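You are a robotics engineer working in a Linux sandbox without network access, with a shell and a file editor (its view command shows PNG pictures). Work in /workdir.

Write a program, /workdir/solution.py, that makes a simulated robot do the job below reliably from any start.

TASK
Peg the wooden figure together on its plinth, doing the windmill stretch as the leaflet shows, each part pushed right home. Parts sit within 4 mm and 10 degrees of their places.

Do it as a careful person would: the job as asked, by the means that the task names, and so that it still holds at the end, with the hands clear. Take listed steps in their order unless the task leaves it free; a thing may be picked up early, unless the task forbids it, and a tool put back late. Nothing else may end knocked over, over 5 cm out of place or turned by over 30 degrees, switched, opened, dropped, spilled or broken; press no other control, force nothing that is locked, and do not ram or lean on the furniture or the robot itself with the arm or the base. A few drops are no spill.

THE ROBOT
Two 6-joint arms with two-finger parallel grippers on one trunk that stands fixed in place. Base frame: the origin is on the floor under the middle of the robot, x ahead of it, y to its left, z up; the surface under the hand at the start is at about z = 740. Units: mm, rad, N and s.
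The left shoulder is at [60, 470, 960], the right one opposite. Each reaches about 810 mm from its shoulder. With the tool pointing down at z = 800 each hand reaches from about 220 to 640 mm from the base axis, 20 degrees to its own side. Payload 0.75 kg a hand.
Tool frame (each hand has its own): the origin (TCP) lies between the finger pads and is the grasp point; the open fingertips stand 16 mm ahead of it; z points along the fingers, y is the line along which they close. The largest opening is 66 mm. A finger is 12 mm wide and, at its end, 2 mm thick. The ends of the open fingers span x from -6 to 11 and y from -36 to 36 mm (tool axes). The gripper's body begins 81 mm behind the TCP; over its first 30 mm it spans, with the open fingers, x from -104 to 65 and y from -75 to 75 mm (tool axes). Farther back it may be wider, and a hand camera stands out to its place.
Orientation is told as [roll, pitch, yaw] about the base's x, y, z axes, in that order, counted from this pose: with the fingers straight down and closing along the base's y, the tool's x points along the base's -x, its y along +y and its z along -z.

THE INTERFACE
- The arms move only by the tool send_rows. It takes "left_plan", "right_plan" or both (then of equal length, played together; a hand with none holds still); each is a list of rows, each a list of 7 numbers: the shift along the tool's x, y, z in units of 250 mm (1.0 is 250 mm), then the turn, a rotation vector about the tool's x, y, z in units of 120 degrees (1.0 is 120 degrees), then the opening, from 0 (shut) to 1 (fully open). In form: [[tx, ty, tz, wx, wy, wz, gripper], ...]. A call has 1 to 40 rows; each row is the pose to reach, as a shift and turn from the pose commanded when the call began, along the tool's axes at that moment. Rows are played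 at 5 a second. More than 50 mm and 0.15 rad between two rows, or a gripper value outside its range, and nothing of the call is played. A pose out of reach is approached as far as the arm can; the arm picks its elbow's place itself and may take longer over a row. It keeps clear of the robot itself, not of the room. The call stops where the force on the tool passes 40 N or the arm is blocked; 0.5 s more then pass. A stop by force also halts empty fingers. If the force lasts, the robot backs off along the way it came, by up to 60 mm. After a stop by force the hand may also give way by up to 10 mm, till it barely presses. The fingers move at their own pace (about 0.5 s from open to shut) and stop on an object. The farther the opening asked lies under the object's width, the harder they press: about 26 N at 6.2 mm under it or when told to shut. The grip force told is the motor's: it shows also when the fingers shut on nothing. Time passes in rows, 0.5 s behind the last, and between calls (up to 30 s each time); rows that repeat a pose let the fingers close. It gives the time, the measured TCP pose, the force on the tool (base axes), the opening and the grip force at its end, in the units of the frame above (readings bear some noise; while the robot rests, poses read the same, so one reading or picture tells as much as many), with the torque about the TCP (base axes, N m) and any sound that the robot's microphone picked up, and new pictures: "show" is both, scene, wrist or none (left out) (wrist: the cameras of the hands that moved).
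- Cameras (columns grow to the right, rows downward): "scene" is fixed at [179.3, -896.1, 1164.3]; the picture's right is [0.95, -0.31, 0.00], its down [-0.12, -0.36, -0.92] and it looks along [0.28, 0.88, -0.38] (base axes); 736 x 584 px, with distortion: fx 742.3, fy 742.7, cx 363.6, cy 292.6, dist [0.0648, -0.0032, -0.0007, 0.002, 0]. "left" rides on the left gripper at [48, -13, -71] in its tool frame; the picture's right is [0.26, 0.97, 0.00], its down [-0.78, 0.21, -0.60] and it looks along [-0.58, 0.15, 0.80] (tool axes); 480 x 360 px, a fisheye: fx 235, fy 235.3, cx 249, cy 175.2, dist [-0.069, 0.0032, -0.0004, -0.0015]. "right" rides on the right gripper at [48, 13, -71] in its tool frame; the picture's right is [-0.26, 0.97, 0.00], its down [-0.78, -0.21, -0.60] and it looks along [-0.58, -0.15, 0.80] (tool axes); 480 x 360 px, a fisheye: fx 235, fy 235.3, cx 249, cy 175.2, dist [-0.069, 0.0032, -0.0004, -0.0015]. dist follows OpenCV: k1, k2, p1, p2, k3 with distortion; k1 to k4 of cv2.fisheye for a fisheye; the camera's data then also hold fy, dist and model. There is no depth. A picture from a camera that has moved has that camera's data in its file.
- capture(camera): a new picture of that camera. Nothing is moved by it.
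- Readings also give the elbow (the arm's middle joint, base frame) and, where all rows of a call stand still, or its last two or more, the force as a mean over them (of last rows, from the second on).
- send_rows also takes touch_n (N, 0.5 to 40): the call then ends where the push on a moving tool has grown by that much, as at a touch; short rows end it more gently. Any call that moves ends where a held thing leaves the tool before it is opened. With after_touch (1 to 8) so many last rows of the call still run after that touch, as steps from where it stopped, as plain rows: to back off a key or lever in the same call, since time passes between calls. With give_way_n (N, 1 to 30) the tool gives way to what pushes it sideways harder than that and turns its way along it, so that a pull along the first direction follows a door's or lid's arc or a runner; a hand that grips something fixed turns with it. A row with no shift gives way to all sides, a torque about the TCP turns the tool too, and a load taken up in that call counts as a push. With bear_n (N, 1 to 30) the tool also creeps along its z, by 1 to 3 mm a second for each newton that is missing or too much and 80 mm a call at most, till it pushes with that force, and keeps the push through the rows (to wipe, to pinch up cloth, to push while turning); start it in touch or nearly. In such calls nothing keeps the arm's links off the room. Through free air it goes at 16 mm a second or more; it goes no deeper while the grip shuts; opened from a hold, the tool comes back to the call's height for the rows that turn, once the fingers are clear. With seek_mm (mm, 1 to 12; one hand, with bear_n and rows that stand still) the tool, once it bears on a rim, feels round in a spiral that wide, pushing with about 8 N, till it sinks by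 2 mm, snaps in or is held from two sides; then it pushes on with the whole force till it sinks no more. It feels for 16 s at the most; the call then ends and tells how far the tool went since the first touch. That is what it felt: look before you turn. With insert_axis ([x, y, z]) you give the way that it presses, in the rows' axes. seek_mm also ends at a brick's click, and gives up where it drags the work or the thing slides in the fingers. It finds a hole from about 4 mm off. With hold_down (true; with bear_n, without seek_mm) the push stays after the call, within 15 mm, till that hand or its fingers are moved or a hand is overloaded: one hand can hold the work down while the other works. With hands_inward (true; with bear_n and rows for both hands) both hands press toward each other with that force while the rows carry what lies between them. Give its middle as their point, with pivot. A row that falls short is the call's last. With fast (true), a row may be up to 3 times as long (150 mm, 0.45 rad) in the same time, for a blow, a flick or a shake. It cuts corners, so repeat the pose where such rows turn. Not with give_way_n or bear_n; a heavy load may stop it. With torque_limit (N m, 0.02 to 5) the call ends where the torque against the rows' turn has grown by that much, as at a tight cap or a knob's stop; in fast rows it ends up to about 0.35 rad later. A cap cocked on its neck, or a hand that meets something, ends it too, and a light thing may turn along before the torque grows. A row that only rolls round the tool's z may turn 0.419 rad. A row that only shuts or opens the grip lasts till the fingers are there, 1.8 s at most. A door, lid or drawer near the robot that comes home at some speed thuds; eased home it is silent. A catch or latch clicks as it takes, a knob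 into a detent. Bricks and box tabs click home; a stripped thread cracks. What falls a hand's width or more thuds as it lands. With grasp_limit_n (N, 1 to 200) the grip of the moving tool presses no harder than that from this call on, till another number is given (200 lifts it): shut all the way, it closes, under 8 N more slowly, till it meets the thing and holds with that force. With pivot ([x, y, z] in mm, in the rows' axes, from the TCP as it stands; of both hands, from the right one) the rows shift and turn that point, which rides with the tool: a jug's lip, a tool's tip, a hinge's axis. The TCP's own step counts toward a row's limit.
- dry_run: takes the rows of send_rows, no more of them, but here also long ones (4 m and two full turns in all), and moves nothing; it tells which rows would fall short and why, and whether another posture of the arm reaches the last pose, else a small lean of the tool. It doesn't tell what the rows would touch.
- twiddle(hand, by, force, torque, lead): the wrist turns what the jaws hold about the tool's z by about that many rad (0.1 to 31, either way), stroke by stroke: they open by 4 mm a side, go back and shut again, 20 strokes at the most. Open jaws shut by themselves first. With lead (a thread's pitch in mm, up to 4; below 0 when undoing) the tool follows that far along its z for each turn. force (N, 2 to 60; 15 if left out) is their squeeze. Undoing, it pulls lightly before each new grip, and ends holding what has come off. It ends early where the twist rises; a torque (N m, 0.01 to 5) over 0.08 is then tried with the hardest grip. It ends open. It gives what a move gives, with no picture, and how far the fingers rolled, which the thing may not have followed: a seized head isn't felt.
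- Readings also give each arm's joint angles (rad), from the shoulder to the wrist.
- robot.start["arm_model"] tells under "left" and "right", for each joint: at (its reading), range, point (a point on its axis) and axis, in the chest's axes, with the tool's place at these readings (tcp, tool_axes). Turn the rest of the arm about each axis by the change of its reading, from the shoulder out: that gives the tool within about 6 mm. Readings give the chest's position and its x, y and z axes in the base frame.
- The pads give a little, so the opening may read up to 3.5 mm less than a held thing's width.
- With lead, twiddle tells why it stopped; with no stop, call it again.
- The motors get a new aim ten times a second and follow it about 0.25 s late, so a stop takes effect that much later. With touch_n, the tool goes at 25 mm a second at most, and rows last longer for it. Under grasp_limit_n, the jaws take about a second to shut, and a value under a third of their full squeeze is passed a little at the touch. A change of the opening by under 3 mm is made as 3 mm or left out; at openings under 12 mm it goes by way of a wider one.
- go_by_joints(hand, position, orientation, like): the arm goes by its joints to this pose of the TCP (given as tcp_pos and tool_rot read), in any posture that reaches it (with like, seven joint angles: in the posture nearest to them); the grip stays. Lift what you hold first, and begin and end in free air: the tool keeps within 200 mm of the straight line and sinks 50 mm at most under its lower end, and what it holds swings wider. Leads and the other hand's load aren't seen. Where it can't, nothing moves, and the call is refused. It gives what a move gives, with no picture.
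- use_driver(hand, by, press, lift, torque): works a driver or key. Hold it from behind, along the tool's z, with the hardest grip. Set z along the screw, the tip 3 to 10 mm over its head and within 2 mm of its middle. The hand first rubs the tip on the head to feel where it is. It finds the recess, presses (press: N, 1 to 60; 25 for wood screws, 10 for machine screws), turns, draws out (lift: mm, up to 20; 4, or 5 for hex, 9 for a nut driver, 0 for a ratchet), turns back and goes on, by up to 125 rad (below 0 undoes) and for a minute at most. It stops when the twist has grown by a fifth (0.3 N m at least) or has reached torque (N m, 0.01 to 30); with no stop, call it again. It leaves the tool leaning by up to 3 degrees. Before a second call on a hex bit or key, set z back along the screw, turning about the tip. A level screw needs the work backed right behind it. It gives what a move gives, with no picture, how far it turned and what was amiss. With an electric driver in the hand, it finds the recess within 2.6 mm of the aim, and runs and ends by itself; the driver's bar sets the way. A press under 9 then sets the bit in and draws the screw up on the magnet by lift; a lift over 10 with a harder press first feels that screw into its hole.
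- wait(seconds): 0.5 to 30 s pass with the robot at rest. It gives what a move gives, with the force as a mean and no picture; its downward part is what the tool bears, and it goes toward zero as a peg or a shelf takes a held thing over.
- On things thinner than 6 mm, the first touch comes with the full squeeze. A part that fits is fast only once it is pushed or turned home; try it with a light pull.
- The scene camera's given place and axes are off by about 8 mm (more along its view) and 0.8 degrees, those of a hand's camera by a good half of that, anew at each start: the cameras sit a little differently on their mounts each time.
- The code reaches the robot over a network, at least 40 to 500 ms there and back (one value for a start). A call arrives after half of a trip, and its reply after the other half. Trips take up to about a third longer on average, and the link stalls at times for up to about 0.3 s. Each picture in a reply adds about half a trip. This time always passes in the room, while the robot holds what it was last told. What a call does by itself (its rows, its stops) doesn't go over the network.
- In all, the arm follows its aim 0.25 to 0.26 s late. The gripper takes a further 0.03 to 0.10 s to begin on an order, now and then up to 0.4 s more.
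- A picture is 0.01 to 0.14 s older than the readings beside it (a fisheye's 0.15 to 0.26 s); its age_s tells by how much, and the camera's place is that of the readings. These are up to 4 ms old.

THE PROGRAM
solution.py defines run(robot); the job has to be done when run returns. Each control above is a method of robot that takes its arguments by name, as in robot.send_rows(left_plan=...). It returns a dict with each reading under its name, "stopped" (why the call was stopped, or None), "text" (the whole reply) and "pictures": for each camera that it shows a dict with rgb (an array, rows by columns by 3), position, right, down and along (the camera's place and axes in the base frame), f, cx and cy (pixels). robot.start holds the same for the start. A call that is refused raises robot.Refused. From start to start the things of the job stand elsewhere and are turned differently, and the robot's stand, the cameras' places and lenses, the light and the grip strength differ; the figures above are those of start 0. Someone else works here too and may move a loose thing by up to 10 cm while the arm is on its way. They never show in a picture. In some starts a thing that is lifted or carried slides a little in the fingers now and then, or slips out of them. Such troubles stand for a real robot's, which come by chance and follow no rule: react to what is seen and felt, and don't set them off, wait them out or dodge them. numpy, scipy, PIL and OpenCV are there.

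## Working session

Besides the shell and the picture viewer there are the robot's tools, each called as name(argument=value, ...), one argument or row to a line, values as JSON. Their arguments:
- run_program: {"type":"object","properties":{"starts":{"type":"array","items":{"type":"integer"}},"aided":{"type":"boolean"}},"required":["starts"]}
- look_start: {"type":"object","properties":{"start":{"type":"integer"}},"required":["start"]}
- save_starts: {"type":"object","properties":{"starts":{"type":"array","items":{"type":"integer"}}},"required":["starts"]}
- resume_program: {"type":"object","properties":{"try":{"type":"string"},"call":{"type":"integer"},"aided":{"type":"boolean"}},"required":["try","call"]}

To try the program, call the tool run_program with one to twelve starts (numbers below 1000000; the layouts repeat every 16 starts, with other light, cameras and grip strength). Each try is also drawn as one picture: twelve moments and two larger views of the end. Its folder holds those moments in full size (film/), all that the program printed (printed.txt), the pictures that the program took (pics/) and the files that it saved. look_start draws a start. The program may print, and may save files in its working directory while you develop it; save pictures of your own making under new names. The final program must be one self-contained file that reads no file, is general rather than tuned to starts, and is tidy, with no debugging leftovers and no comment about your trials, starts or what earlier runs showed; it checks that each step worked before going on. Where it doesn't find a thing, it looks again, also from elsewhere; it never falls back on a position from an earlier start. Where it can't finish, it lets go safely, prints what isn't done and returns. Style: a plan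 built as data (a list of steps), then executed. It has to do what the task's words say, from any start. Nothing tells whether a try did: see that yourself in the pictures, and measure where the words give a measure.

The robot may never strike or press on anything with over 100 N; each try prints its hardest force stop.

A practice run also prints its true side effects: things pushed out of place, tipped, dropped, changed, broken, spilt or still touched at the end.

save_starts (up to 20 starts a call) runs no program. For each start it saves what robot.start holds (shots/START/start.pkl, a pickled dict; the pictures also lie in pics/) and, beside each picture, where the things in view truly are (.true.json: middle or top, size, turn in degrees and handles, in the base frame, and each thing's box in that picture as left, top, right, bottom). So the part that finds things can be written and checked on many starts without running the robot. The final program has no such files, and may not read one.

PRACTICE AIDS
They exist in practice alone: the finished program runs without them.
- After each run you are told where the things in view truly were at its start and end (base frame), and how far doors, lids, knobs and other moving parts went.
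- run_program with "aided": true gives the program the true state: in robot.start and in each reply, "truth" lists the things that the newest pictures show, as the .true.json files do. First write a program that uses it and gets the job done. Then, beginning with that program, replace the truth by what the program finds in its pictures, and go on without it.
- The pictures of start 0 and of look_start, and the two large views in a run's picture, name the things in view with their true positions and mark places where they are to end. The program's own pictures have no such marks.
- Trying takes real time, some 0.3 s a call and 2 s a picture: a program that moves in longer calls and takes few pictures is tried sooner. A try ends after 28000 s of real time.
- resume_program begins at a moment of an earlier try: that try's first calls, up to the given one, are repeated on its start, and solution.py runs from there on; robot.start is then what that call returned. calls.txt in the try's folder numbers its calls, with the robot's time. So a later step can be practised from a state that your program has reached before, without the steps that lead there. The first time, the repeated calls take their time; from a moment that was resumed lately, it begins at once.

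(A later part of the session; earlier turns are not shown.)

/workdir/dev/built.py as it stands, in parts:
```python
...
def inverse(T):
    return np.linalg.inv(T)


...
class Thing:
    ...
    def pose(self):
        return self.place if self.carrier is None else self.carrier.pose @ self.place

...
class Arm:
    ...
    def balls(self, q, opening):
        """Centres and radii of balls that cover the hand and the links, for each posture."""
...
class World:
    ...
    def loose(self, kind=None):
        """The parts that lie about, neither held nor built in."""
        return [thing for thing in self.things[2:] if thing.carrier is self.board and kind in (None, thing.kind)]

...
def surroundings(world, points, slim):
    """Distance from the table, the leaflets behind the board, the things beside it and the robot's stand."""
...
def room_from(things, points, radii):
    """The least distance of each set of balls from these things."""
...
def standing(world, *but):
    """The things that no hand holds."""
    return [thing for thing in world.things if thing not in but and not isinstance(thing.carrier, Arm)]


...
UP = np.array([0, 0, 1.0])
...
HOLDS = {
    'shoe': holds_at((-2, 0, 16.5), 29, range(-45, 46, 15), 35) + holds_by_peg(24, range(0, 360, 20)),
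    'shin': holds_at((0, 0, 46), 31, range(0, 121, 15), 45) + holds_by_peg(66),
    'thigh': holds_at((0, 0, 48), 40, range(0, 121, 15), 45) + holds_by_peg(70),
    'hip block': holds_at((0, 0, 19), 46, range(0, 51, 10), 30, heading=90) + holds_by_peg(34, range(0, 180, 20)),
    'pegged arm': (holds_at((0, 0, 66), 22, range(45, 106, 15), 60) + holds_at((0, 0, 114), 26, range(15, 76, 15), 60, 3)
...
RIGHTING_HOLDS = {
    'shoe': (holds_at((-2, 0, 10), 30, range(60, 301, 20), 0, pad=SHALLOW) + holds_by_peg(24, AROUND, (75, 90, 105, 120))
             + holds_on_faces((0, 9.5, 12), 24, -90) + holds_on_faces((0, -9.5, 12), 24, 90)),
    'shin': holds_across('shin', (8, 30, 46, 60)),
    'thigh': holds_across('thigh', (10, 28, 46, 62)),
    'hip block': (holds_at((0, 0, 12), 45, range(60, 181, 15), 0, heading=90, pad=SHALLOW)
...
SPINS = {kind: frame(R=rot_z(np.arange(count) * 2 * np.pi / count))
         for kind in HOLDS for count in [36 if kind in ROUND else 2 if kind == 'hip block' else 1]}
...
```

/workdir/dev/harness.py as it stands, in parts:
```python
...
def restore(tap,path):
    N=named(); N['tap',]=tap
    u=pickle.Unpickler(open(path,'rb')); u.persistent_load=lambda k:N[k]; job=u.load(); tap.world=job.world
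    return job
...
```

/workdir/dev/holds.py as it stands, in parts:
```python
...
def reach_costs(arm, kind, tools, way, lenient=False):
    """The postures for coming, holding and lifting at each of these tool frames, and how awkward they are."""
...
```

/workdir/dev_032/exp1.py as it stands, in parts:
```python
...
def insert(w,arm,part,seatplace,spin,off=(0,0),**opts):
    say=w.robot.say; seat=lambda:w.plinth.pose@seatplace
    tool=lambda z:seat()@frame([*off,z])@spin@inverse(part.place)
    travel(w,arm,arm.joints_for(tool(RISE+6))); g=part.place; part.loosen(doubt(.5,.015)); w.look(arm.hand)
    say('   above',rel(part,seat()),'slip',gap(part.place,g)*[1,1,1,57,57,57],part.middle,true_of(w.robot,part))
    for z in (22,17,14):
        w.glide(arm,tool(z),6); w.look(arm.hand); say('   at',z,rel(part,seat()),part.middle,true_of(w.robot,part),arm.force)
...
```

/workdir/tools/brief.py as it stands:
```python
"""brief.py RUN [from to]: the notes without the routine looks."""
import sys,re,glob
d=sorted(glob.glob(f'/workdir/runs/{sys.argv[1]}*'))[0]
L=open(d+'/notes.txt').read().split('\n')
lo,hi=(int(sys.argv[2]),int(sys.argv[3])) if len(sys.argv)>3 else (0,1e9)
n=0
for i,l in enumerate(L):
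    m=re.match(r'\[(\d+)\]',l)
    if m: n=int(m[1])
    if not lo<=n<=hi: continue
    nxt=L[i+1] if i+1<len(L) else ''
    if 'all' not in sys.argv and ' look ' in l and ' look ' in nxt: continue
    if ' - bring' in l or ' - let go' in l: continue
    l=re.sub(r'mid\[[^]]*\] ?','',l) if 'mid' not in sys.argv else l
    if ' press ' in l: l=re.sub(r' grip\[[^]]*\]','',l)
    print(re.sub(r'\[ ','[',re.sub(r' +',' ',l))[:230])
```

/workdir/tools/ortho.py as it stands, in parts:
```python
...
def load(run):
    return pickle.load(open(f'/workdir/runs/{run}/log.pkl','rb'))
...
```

```bash
cd /workdir; sed -i "s/pickle.load(open(\([^)]*views.pkl'\),'rb'))/load_views(\1)/" tools/findtest.py tools/insptest.py tools/regtest.py; grep -n "views.pkl" tools/*.py | cut -c1-160; python3 -c "
import resource
m=lambda s:print(s,resource.getrusage(resource.RUSAGE_SELF).ru_maxrss//1024)
import numpy; m('np')
import cv2; m('cv')
from scipy import ndimage; m('nd')
from scipy.sparse.csgraph import dijkstra; from scipy.spatial.distance import cdist; from scipy.spatial.transform import Rotation; m('sp')
"; python3 tools/brief.py 033_start53 431 575 | grep -v inch | cut -c1-190
```

```text
tools/findtest.py:6:    V=load_views(f'/workdir/runs/{run}/views.pkl'); out=[]; b=Belief()
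tools/insptest.py:10:    V=load_views(d+'/views.pkl'); L=pickle.load(open(d+'/log.pkl','rb')); last=None
tools/insptest.py:22:  for d in sorted(glob.glob('/workdir/runs/'+sys.argv[1]+'/views.pkl')):
tools/regtest.py:8:    try: L=pickle.load(open(d+'/log.pkl','rb')); V=load_views(d+'/views.pkl')
np 27
cv 42
nd 74
sp 83
[431] look 
[431] == take trunk left tilt 25 at (33, 0, 50) t=697 -> seat
[440] look 80/135 trunk grip[0.8 0.1 1. 0.3 0.3 1. ] true [549 200 807] yaw0 tilt0 foot749 
[440] holds 64.7 grip [33.0, 33.1]
[445] look 64/138 trunk grip[0.8 0. 2. 0.4 -0.1 0.9] true [548 201 833] yaw0 tilt1 foot773 
[448] look 87/138 67/77 trunk rel[1.1 0.2 42. -2. -0.6 0.5] grip[-0.6 0.4 1.2 -0.1 -1.1 0.6] true [454 25 1003] yaw1 tilt2 foot940 BAD shoe:10/36
[451] look 82/134 60/75 trunk rel[0.1 -0.4 15.1 -0. 0.1 0.1] grip[-0.7 0.4 1. -0.1 -1. 0.5] true [455 25 974] yaw0 tilt0 foot915 
[454] LOWER [6] -> 2.1 [-0.5 -0. ] F [2.2 -3.8 1.1] trunk rel[-0.5 0.4 2.2 0. -0.3 -0.4] grip[-0.7 0.4 1. -0.1 -1. 0.5]
[456] LOWER (3, 0, -1.5) -> 4.1 [0. 0.6] F [-2.4 4.2 -2.1] trunk rel[0. 0.5 4.1 -0. -0.1 0.2] grip[-0.7 0.4 1. -0.1 -1. 0.5]
[459] look 77/136 62/72 trunk rel[1.1 -0.1 0.9 -0.2 0.1 -0. ] grip[-0.5 0.4 1.6 -0.1 -1. 0.7] true [456 25 961] yaw0 tilt0 foot901 
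[459] PUSH True
[463] plinth [0.3 -0.1 0.2 -0. 0. -0.1] true [460 25 763] yaw0 tilt0 foot749
[465] look 55/121 14/89 trunk rel[-0.6 0.5 2.1 0.2 0.9 -1. ] true [453 25 968] yaw0 tilt6 foot901 
[465] REFIT 0.79
[466] look 
[466] INSPECT
[472] look 
[472] REFIT 0.54
[472] REFIT 0.48
[472] REFIT 0.76
[472] REFIT 0.59
[472] REFIT 0.69
[472] REFIT 0.63
[472] REFIT 0.39
[472] REFIT 0.82
[472] REFIT 0.72
[472] judge trunk [-7. -0.5 12.2 5.8 0.6 0.6]
[472] built trunk [-7. -0.5 12.2 5.8 0.6] true [453 25 968] yaw0 tilt6 foot901
[472] RESEAT
[472] == take trunk left tilt 35 at (33, 0, 50) t=765 -> any
[478] look 35/128 trunk tilt5.8 true [455 24 968] yaw1 tilt6 foot901 
[478] REFIT 0.65
[478] look 85/126 trunk tilt6.0 true [455 24 968] yaw1 tilt6 foot901 
[480] look 42/125 trunk tilt6.0 true [454 25 968] yaw0 tilt6 foot901 
[480] REFIT 0.63
[483] look 85/120 trunk grip[2.1 -0.1 -1.3 0.6 0.8 0.8] true [456 25 968] yaw0 tilt6 foot900 
[483] holds 65.1 grip [32.3, 33.3]
[485] LOWER (3, 0, -1.5) -> 8.4 [2.6 -1.2] F [-1.2 2. 5. ] trunk grip[2.1 -0.1 -1.3 0.6 0.8 0.8]
[488] look 58/113 57/84 trunk grip[2.2 -0.6 -6.5 0.9 6.2 0.8] true [458 25 967] yaw1 tilt6 foot900 BAD hip bl:2/31
[488] PUSH False
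[496] look 71/131 73/85 trunk rel[0.4 -0.8 22.1 0.5 -0.5 0.3] grip[3.5 0.3 -8.3 -0.2 7.7 0.1] true [456 24 981] yaw0 tilt1 foot922 
[499] look 77/129 69/83 trunk rel[-0.3 -0.6 15.6 0.3 -0.2 0.6] grip[3.5 0.3 -8.3 -0.1 7.7 0.1] true [454 25 975] yaw0 tilt0 foot916 
[504] LOWER [6] -> 7.1 [0.6 1.1] F [1.5 -4.3 1.2] trunk rel[0.6 1.2 7.1 -0. -0.3 -0. ] grip[3.5 0.3 -8.3 -0.1 7.7 0.1]
[507] LOWER (3, 0, -1.5) -> 0.7 [2.3 -1.3] F [-1.2 0.1 5.4] trunk rel[2.7 -0.8 0.1 -0.8 0.5 -0.8] grip[3.5 0.3 -8.3 -0.1 7.7 0.1]
[510] look 78/130 72/84 trunk rel[0.5 0.2 0.6 0.3 0.4 -0.8] grip[3.6 0.4 -9. -0.2 8.4 0.1] true [456 25 960] yaw-1 tilt0 foot901 
[510] PUSH True
[514] plinth [0.3 -0.1 0.2 -0. 0. -0.1] true [460 25 763] yaw0 tilt0 foot749
[516] look 31/88 19/78 trunk rel[-1.2 0.7 2.2 -0.7 0.5 -0.2] true [454 26 967] yaw-1 tilt6 foot901 
[516] REFIT 0.60
[517] look 
[517] INSPECT
[524] look 
[524] REFIT 0.50
[524] REFIT 0.44
[524] REFIT 0.80
[524] REFIT 0.63
[524] REFIT 0.82
[524] REFIT 0.71
[524] REFIT 0.30
[524] REFIT 0.86
[524] REFIT 0.75
[524] judge trunk [-6.1 2.4 12.1 5.7 -0.2 -0.5]
[524] built trunk [-6.1 2.4 12.1 5.7 -0.2] true [454 26 967] yaw-1 tilt6 foot901
[524] RESEAT
[524] == take trunk left tilt 45 at (33, 0, 50) t=841 -> any
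[533] look 81/137 trunk grip[2. -0.2 -0.9 -0.4 0.9 -0.6] true [455 25 967] yaw-1 tilt6 foot901 
[533] holds 65.1 grip [33.3, 33.0]
[535] LOWER (3, 0, -1.5) -> 8.1 [2. 0.2] F [-0.1 2.1 5.1] trunk grip[2. -0.2 -0.9 -0.4 0.9 -0.6]
[538] look 43/124 21/78 trunk grip[1.4 0.3 -2.7 -0.2 2.2 0.5] true [458 25 967] yaw-1 tilt6 foot900 BAD hip bl:1/32
[538] REFIT 0.75
[538] look 90/131 78/83 trunk grip[2.5 -0.2 -8.4 -0.3 7.8 -0.4] true [458 25 967] yaw-1 tilt6 foot900 
[538] PUSH False
[546] look 99/140 66/77 trunk rel[0.2 -0.6 26. 0.6 -0.3 0.4] grip[0. 0.1 -6.4 0. 8.1 0. ] true [456 25 985] yaw0 tilt0 foot926 BAD hip bl:2/46
[549] look 105/140 65/74 trunk rel[-0.1 0.3 15.6 0.2 0. 0.2] grip[-0. 0.1 -6.3 0. 8.1 0. ] true [455 26 975] yaw0 tilt0 foot916 BAD hip bl:1/40
[553] LOWER [6] -> 8.9 [1.5 -0.3] F [2.1 -4.5 2.4] trunk rel[1.5 -0.3 8.8 -0.1 0.8 -0.5] grip[-0. 0.1 -6.3 0. 8.1 0. ]
[561] look 83/139 53/73 trunk rel[0.8 -1.8 15.8 -0.7 0.9 0.2] grip[-0. 0. -5.9 -0. 7.5 -0.2] true [455 24 976] yaw0 tilt2 foot914 
[563] LOWER [6] -> 7.5 [0.1 -0. ] F [0.8 0.2 -0.8] trunk rel[-0. 0.2 7.3 -0.2 0.6 -0.6] grip[-0. 0. -5.9 -0. 7.5 -0.2]
[566] LOWER (3, 0, -1.5) -> 0.4 [0.9 0. ] F [-1. 0.3 4. ] trunk rel[0.7 0.9 0.3 -0.1 0.8 -1.5] grip[-0. 0. -5.9 -0. 7.5 -0.2]
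[569] look 101/134 61/73 trunk rel[0.3 1.4 0.5 0.2 0.6 -1.7] grip[-0.2 0.1 -6. -0. 7.7 -0.1] true [455 26 960] yaw-2 tilt1 foot901 
[569] PUSH True
[573] plinth [0.3 -0.1 0.3 -0. 0. -0.1] true [460 25 763] yaw0 tilt0 foot749
```

```bash
cd /workdir; python3 tools/brief.py 033_start58 509 580 all | cut -c1-190 | awk '!/inch/ || NR<32'; grep -E "find thigh|plan thigh" runs/033_start59/notes.txt | head -8
```

```text
[509] look 
[509] == take trunk right tilt 55 at (33, 0, 50) t=684 -> seat
[512] look 168/192 trunk tilt29.3 true [377 126 789] yaw60 tilt29 foot696 
[514] look 160/192 trunk tilt29.3 true [377 126 789] yaw60 tilt29 foot696 
[516] look 122/166 trunk tilt29.3 true [377 126 789] yaw60 tilt29 foot697 
[519] look 127/166 trunk grip[0. -0. 0.1 -0. 0.5 0.5] true [377 126 789] yaw60 tilt29 foot697 
[519] holds 64.7 grip [27.4, 27.1]
[520] inch [-0.3 0.8 0.9 -0.3 0.3 0.1] dq [-0. 2.2 -20.5 5. 25.7 -4. ] ov1.1
[521] inch [0.8 -0.4 -1.3 -0.7 0.4 -0.3] dq [-1.1 0.1 -8.4 -4.8 15.5 7. ] ov1.1
[522] inch [1.3 1.2 2.4 -1.4 -0. 0.5] dq [2.2 0.8 -33.4 -7. 39.1 -12. ] ov1.2
[523] inch [-0.2 1.8 1.5 -2.3 1.6 -0.7] dq [0.4 0.1 -73.4 11.1 100.6 18. ] ov1.2
[524] look 18/159 trunk grip[0.5 0.5 0.6 -1.5 -0.3 1.3] true [376 128 802] yaw60 tilt35 foot705 
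[524] REFIT 0.21
[525] STOP stopped in row 6 (right hand): the arm was blocked; the commanded pose is now the measured one
[525] TROUBLE the right arm stopped: stopped in row 6 (right hand): the arm was blocked; the commanded pose is now the measured one
[527] inch [-0.4 0.7 0.5 -0.1 0.1 0.2] dq [0.4 -0. -12.6 4.1 14.4 -6. ] ov1.0
[528] inch [-0.4 0.2 -0.4 -0.5 0.2 0.2] dq [0.1 0.1 -12. 0. 18. -5. ] ov1.0
[529] inch [0. 0.1 -1.3 -0.5 0.3 -0.3] dq [-0.3 -0.4 -13.7 -0.1 17.5 7. ] ov1.1
[530] inch [-1.1 0.7 -3.4 -1.5 0.6 -0. ] dq [2.9 0.8 -64.6 3. 79. -17. ] ov1.1
[530] PUT AWAY
[534] look 28/159 2/52 trunk rel[-24.5 0.8 26.6 1.9 -0.9 1.2] grip[3.7 0.3 1.6 -2.1 0.7 0.6] true [550 -233 802] yaw0 tilt39 foot701 BAD head:0/45
[534] REFIT 0.69
[534] look 119/158 42/58 trunk rel[-20.1 -0.1 17. 10.4 1.8 -1.1] grip[8.8 -0.5 10.7 1.2 9.3 -0.4] true [550 -233 802] yaw0 tilt39 foot701 BAD head:0/45
[537] look 127/159 41/58 trunk rel[-7.4 -0.6 12.1 6. 1.5 -0.1] grip[8.8 -0.5 10.7 1.1 9.2 -0.4] true [557 -234 796] yaw1 tilt35 foot699 BAD head:0/45
[540] look 60/162 13/52 trunk rel[-8.5 0.2 16.1 3.9 0.9 -1.1] grip[8.8 -0.5 10.6 0.9 9.2 -0.5] true [555 -234 801] yaw0 tilt39 foot702 BAD head:0/44
[540] REFIT 0.71
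[540] look 113/151 40/59 trunk rel[-15.3 0.3 19. 10.1 0.7 -1.2] grip[9.6 -0.4 3.3 1. 15.4 -0.4] true [555 -234 801] yaw0 tilt39 foot702 BAD head:0/44
[543] look 118/151 42/63 trunk rel[-10.2 1.5 21.7 7.3 1.7 -0.9] grip[9.6 -0.4 2.9 1. 15.9 -0.5] true [559 -232 804] yaw0 tilt36 foot705 BAD head:0/44
[546] look 116/155 43/57 trunk rel[-9.9 0.9 18.4 6.1 1.9 -2.7] grip[9.5 -0.5 2.5 1.1 16.2 -0.5] true [558 -233 803] yaw-1 tilt35 foot704 BAD head:0/44
[549] look 122/152 42/55 trunk rel[-9.8 0.1 13.4 5.1 1.9 -2.8] grip[9.5 -0.5 2.2 1.1 16.4 -0.5] true [555 -234 800] yaw-1 tilt34 foot702 BAD head:0/44
[550] inch [5.1 3. 3.8 -1.5 3.6 -0.6] dq [-7.4 -0.6 22.4 -83.1 -48.5 84. ] ov0.0
[555] look 118/149 37/52 trunk rel[-4.5 0.6 9.1 2.3 0.7 -1.5] grip[9.5 -0.5 1.8 1. 16.8 -0.5] true [556 -234 797] yaw-1 tilt31 foot701 BAD head:0/44
[559] LOWER (2, -1, -3) -> 0.1 [2. 0.8] F [-3.5 0.4 6.4] trunk rel[0.8 -1.1 2.6 1.9 -1.4 3. ] grip[9.5 -0.5 1.8 1. 16.8 -0.5]
[561] plinth [-0.3 -0.3 0.3 -0. -0. 0.1] true [460 -75 763] yaw0 tilt0 foot749
[562] look 142/178 trunk rel[0.6 -0.1 1.1 0.7 0.8 1.6] true [558 -234 789] yaw2 tilt29 foot696 
[564] look BAD head:0/44
[564] find head 0.83 1 views [435.4 33. 769.5] tilt 117 true [440 25 771] yaw92 tilt84 foot742
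[564] find head 0.55 1 views [405.5 337.6 768.9] tilt 32 true [440 25 771] yaw92 tilt84 foot742
[566] look BAD board:69/232
[566] find head 0.73 2 views [433.7 27.3 767. ] tilt 105 true [440 25 771] yaw92 tilt84 foot742
[569] look 
[569] find head 0.50 3 views [457.3 346.7 769.6] tilt 165 true [440 25 771] yaw92 tilt84 foot742
[572] look 
[572] find head 0.98 4 views [436.8 25.9 766. ] tilt 112 true [440 25 771] yaw92 tilt84 foot742
[575] look 
[575] find head 1.25 5 views [438. 25.9 771.1] tilt 86 true [440 25 771] yaw92 tilt84 foot742
[575] == take trunk right tilt 35 at (33, 0, 50) t=800 -> seat
[578] look 158/209 trunk tilt29.4 true [558 -234 789] yaw2 tilt29 foot696 BAD shoe:8/50
[580] look 133/194 trunk tilt29.5 true [558 -234 789] yaw2 tilt29 foot696 
[18]    find thigh 1.15 7 views [648.3  85.8 759.8] tilt 83 true [649  89 759] yaw4 tilt84 foot726
[18]    find thigh 0.58 7 views [ 433.5 -567.6  764.5] tilt 103 true [ 267 -318  789] yaw2 tilt0 foot749
[18]    find thigh 1.00 7 views [ 270.3 -318.4  790.1] tilt 0 true [ 267 -318  789] yaw2 tilt0 foot749
[20]    find thigh 1.19 8 views [ 269.8 -318.   789.9] tilt 0 true [ 267 -318  789] yaw2 tilt0 foot749
[21]    plan thigh inf 0 legs 1s
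[21]    plan thigh inf 0 legs 1s
[194]    plan thigh inf 0 legs 1s
[234]    plan thigh inf 0 legs 1s
```

look_start(
  start=59,
)

```text
time: 0.0
left_tcp_pos: [383.0, 632.3, 952.6]
left_tool_rot: [-0.016, 0.029, -0.001]
left_wrist_force: [-0.3, -0.5, -0.1]
left_torque: [-0.01, 0.0, -0.02]
left_gripper_width: 66.0
left_grip_force: 0.0
left_joint angles: [-0.466, 0.089, 0.0, 1.826, 0.0, 1.262, -0.466]
left_elbow: [136.9, 508.9, 1254.0]
right_tcp_pos: [461.6, -364.4, 1005.8]
right_tool_rot: [-0.005, 0.01, 0.004]
right_wrist_force: [1.6, -0.7, -0.7]
right_torque: [-0.01, 0.0, 0.01]
right_gripper_width: 66.0
right_grip_force: 0.0
right_joint angles: [0.258, 0.206, 0.0, 1.484, -0.002, 1.463, 0.255]
right_elbow: [176.1, -439.0, 1240.9]
chest position: [-0.1, 0.2, 959.8]
chest axes: [[1.0, 0.0, 0.0], [0.0, 1.0, 0.0], [0.0, 0.0, 1.0]]
pictures: runs/034_start59/pics/000_scene.png, runs/034_start59/pics/000_right.png, runs/034_start59/pics/000_left.png
```

View /workdir/runs/034_start59/pics/000_scene.png

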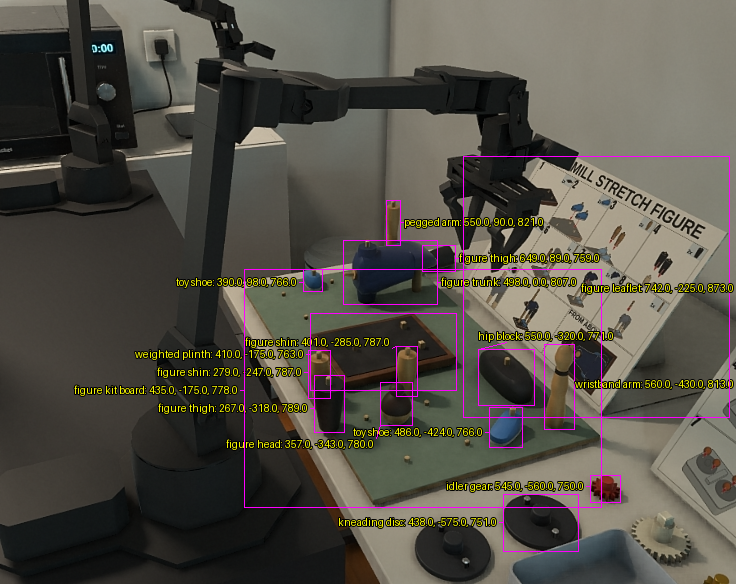

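```bash
cd /workdir; ls runs/033_start59/ov | head -14 | tr '\n' ' '; cat tools/mont.py; python3 - <<'EOF'
import json,glob
for s in (11,7,3,5,0):
  seen={}
  for f in glob.glob(f'/workdir/shots/{s}/pics/*.true.json'):
    d=json.load(open(f)); d=d if isinstance(d,list) else d.get('things',d)
    for t in d:
        if 'leaflet' in t['name'] or 'thigh' in t['name']: seen[t['name'],tuple(t['centre'])]={k:v for k,v in t.items() if k not in('box','name')}
  for k,v in seen.items(): print(s,k[0],v)
EOF
```

```text
001_0.jpg 002_0.jpg 005_0.jpg 007_0.jpg 009_0.jpg 012_0.jpg 014_0.jpg 016_0.jpg 018_0.jpg 020_0.jpg 021_0.jpg 023_0.jpg 025_0.jpg 027_0.jpg import sys,glob
from PIL import Image, ImageDraw
def mont(files,out,cols=3,scale=1.0,rot=False):
    ims=[Image.open(f).convert('RGB') for f in files]
    if rot: ims=[i.rotate(180) for i in ims]
    w=int(max(i.width for i in ims)*scale);h=int(max(i.height for i in ims)*scale)
    rows=(len(ims)+cols-1)//cols
    M=Image.new('RGB',(w*cols,h*rows))
    for k,(i,f) in enumerate(zip(ims,files)):
        j=i.resize((int(i.width*scale),int(i.height*scale)),Image.LANCZOS)
        ImageDraw.Draw(j).text((3,3),f.split('/')[-1],fill=(255,255,0))
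        M.paste(j,((k%cols)*w,(k//cols)*h))
    M.save(out)
if __name__=='__main__':
    out,cols,scale,rot=sys.argv[1:5]
    mont(sys.argv[5:],out,int(cols),float(scale),rot=='1')
11 figure thigh {'centre': [649.0, 89.0, 759.0], 'size': [41.0, 41.0, 81.0], 'yaw': -86.0, 'tilt': 84, 'foot_top_z': [726.0, 791.0]}
11 figure thigh {'centre': [267.0, -318.0, 789.0], 'size': [41.0, 41.0, 81.0], 'yaw': -88.0, 'tilt': 0, 'foot_top_z': [749.0, 830.0]}
11 figure leaflet {'centre': [742.0, -225.0, 873.0], 'size': [420.0, 193.0, 265.0], 'yaw': -92.0, 'tilt': 0, 'foot_top_z': [740.0, 1005.0]}
7 figure thigh {'centre': [357.0, 80.0, 789.0], 'size': [41.0, 41.0, 81.0], 'yaw': -5.0, 'tilt': 0, 'foot_top_z': [749.0, 830.0]}
7 figure thigh {'centre': [702.0, -349.0, 776.0], 'size': [41.0, 41.0, 81.0], 'yaw': -104.0, 'tilt': 53, 'foot_top_z': [730.0, 822.0]}
3 figure thigh {'centre': [481.0, 140.0, 789.0], 'size': [41.0, 41.0, 81.0], 'yaw': -171.0, 'tilt': 0, 'foot_top_z': [749.0, 830.0]}
3 figure thigh {'centre': [686.0, -273.0, 789.0], 'size': [41.0, 41.0, 81.0], 'yaw': 35.0, 'tilt': 0, 'foot_top_z': [749.0, 830.0]}
5 figure thigh {'centre': [402.0, 167.0, 789.0], 'size': [41.0, 41.0, 81.0], 'yaw': -27.0, 'tilt': 0, 'foot_top_z': [749.0, 830.0]}
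5 figure thigh {'centre': [507.0, -210.0, 789.0], 'size': [41.0, 41.0, 81.0], 'yaw': 115.0, 'tilt': 0, 'foot_top_z': [749.0, 830.0]}
0 figure thigh {'centre': [309.0, 50.0, 789.0], 'size': [41.0, 41.0, 81.0], 'yaw': -121.0, 'tilt': 0, 'foot_top_z': [749.0, 830.0]}
0 figure thigh {'centre': [510.0, -402.0, 789.0], 'size': [41.0, 41.0, 81.0], 'yaw': -13.0, 'tilt': 0, 'foot_top_z': [749.0, 830.0]}
0 figure leaflet {'centre': [761.0, -218.0, 873.0], 'size': [420.0, 193.0, 265.0], 'yaw': -99.0, 'tilt': 0, 'foot_top_z': [740.0, 1005.0]}
```

```bash
cd /workdir; ls runs/033_start59/ck*; cat > tools/ck.py <<'EOF'
import sys; sys.path[:0]=['/workdir/dev','/workdir/tools']
from harness import *
import glob,collections
class T: pass
def ck(run,n=None):
    fs=sorted(glob.glob(f'/workdir/runs/{run}/ck_*.pkl')); f=fs[-1] if n is None else [x for x in fs if int(x[-7:-4])<=n][-1]
    return restore(T(),f)
def why(w,part,holds,things=None):
    things=things or standing(w,part); cnt=collections.Counter()
    for arm in w.arms.values():
        for h in holds:
            q,c=reach_costs(arm,part.kind,part.pose@SPINS[part.kind]@h.tool,UP)
            for i in np.flatnonzero(np.isfinite(c)):
                P,r=arm.balls(q[i],h.opening); S=surroundings(w,P,r==0)-r-3*(r>0)
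                cnt[arm.hand,*[t.kind for t in things if room_from([t],P,r+3*(r>0)).min()<2],*['surr-f']*int(S[:,r==0].min()<2),*['surr-p']*int(S[:,r>0].min()<2)]+=1
    return cnt.most_common(14)
EOF
python3 - <<'EOF'
import sys; sys.path.insert(0,'tools')
from ck import *
j=ck('033_start59'); w=j.world; p=w.loose('thigh')[0]; print(inverse(w.board.pose)@p.pose*10)
print(why(w,p,HOLDS['thigh']+RIGHTING_HOLDS['thigh']))
EOF
python3 tools/mont.py /tmp/m.png 2 0.7 1 runs/033_start59/ov/007_0.jpg runs/033_start59/ov/009_0.jpg
```

```text
runs/033_start59/ck_020.pkl
runs/033_start59/ck_073.pkl
runs/033_start59/ck_115.pkl
runs/033_start59/ck_157.pkl
runs/033_start59/ck_193.pkl
runs/033_start59/ck_233.pkl
runs/033_start59/ck_235.pkl
runs/033_start59/ck_236.pkl
runs/033_start59/ck_237.pkl
runs/033_start59/ck_238.pkl
runs/033_start59/ck_239.pkl
[[  -2.1   -0.9    9.7 1982.3]
 [   9.7   -1.1    2.  2528.5]
 [   0.9    9.9    1.1   54.3]
 [   0.     0.     0.    10. ]]
[(('left', 'board', 'pegged arm', 'surr-f', 'surr-p'), 12), (('left', 'board', 'pegged arm', 'surr-f'), 4), (('left', 'board', 'trunk', 'pegged arm', 'surr-f'), 4), (('left', 'board', 'surr-f', 'surr-p'), 2), (('left', 'board', 'trunk', 'pegged arm', 'surr-f', 'surr-p'), 2), (('left', 'pegged arm', 'surr-f'), 2), (('left', 'surr-f', 'surr-p'), 1)]
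```

View /tmp/m.png

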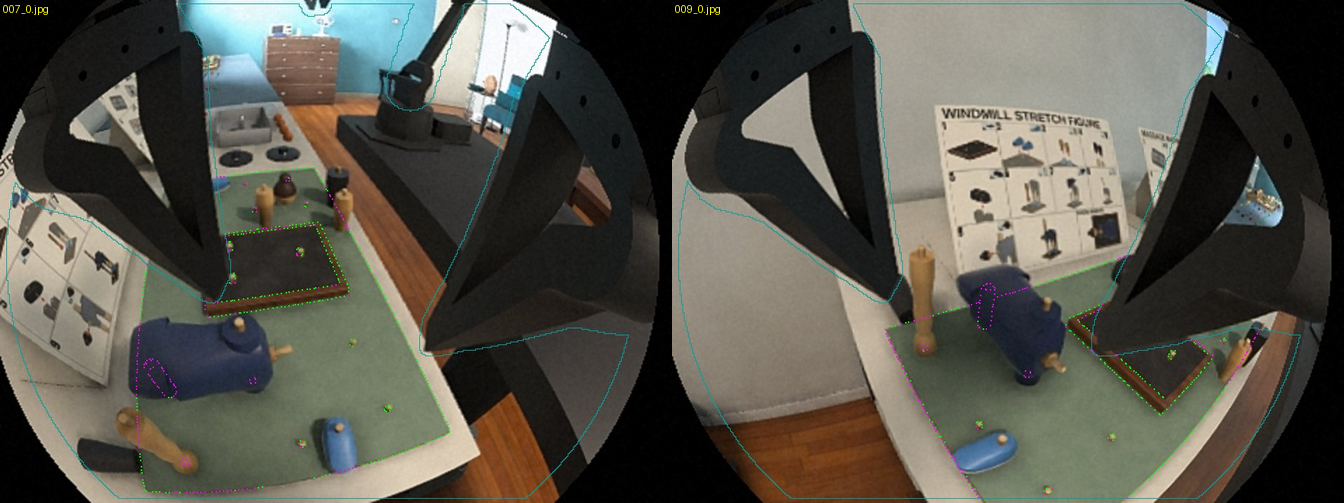

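```bash
cd /workdir; ls; ls dev tools; wc -l dev/*.py
```

```text
dev
dev_028
dev_032
old
pics
runs
shots
solution.py
start0
tools
view
dev:
__pycache__
arm.py
belief.py
built.py
cam.py
exp1.py
find.py
geom.py
handle.py
harness.py
holds.py
job.py
kit.py
lib.py
room.py
tap.py
world.py

tools:
P.json
armfit.py
armfit2.py
ba.py
bp.pkl
brief.py
build.py
calls.py
ck.py
dropdbg.py
droptest.py
findtest.py
finger.pkl
fingerfit.py
fingerfit2.py
fitshape.py
fittrunk.py
hook_grip.py
hull.npy
insptest.py
lifts.py
mont.py
moves.py
ortho.py
ov.py
plantest.py
plot.py
poses.pkl
pshapes.py
regtest.py
sub.py
summ.py
tiny.py
tries.py
   196 dev/arm.py
   113 dev/belief.py
  2430 dev/built.py
   223 dev/cam.py
    70 dev/exp1.py
   321 dev/find.py
   237 dev/geom.py
   423 dev/handle.py
   145 dev/harness.py
   255 dev/holds.py
   248 dev/job.py
    96 dev/kit.py
    78 dev/lib.py
   141 dev/room.py
    39 dev/tap.py
   177 dev/world.py
  5192 total
```

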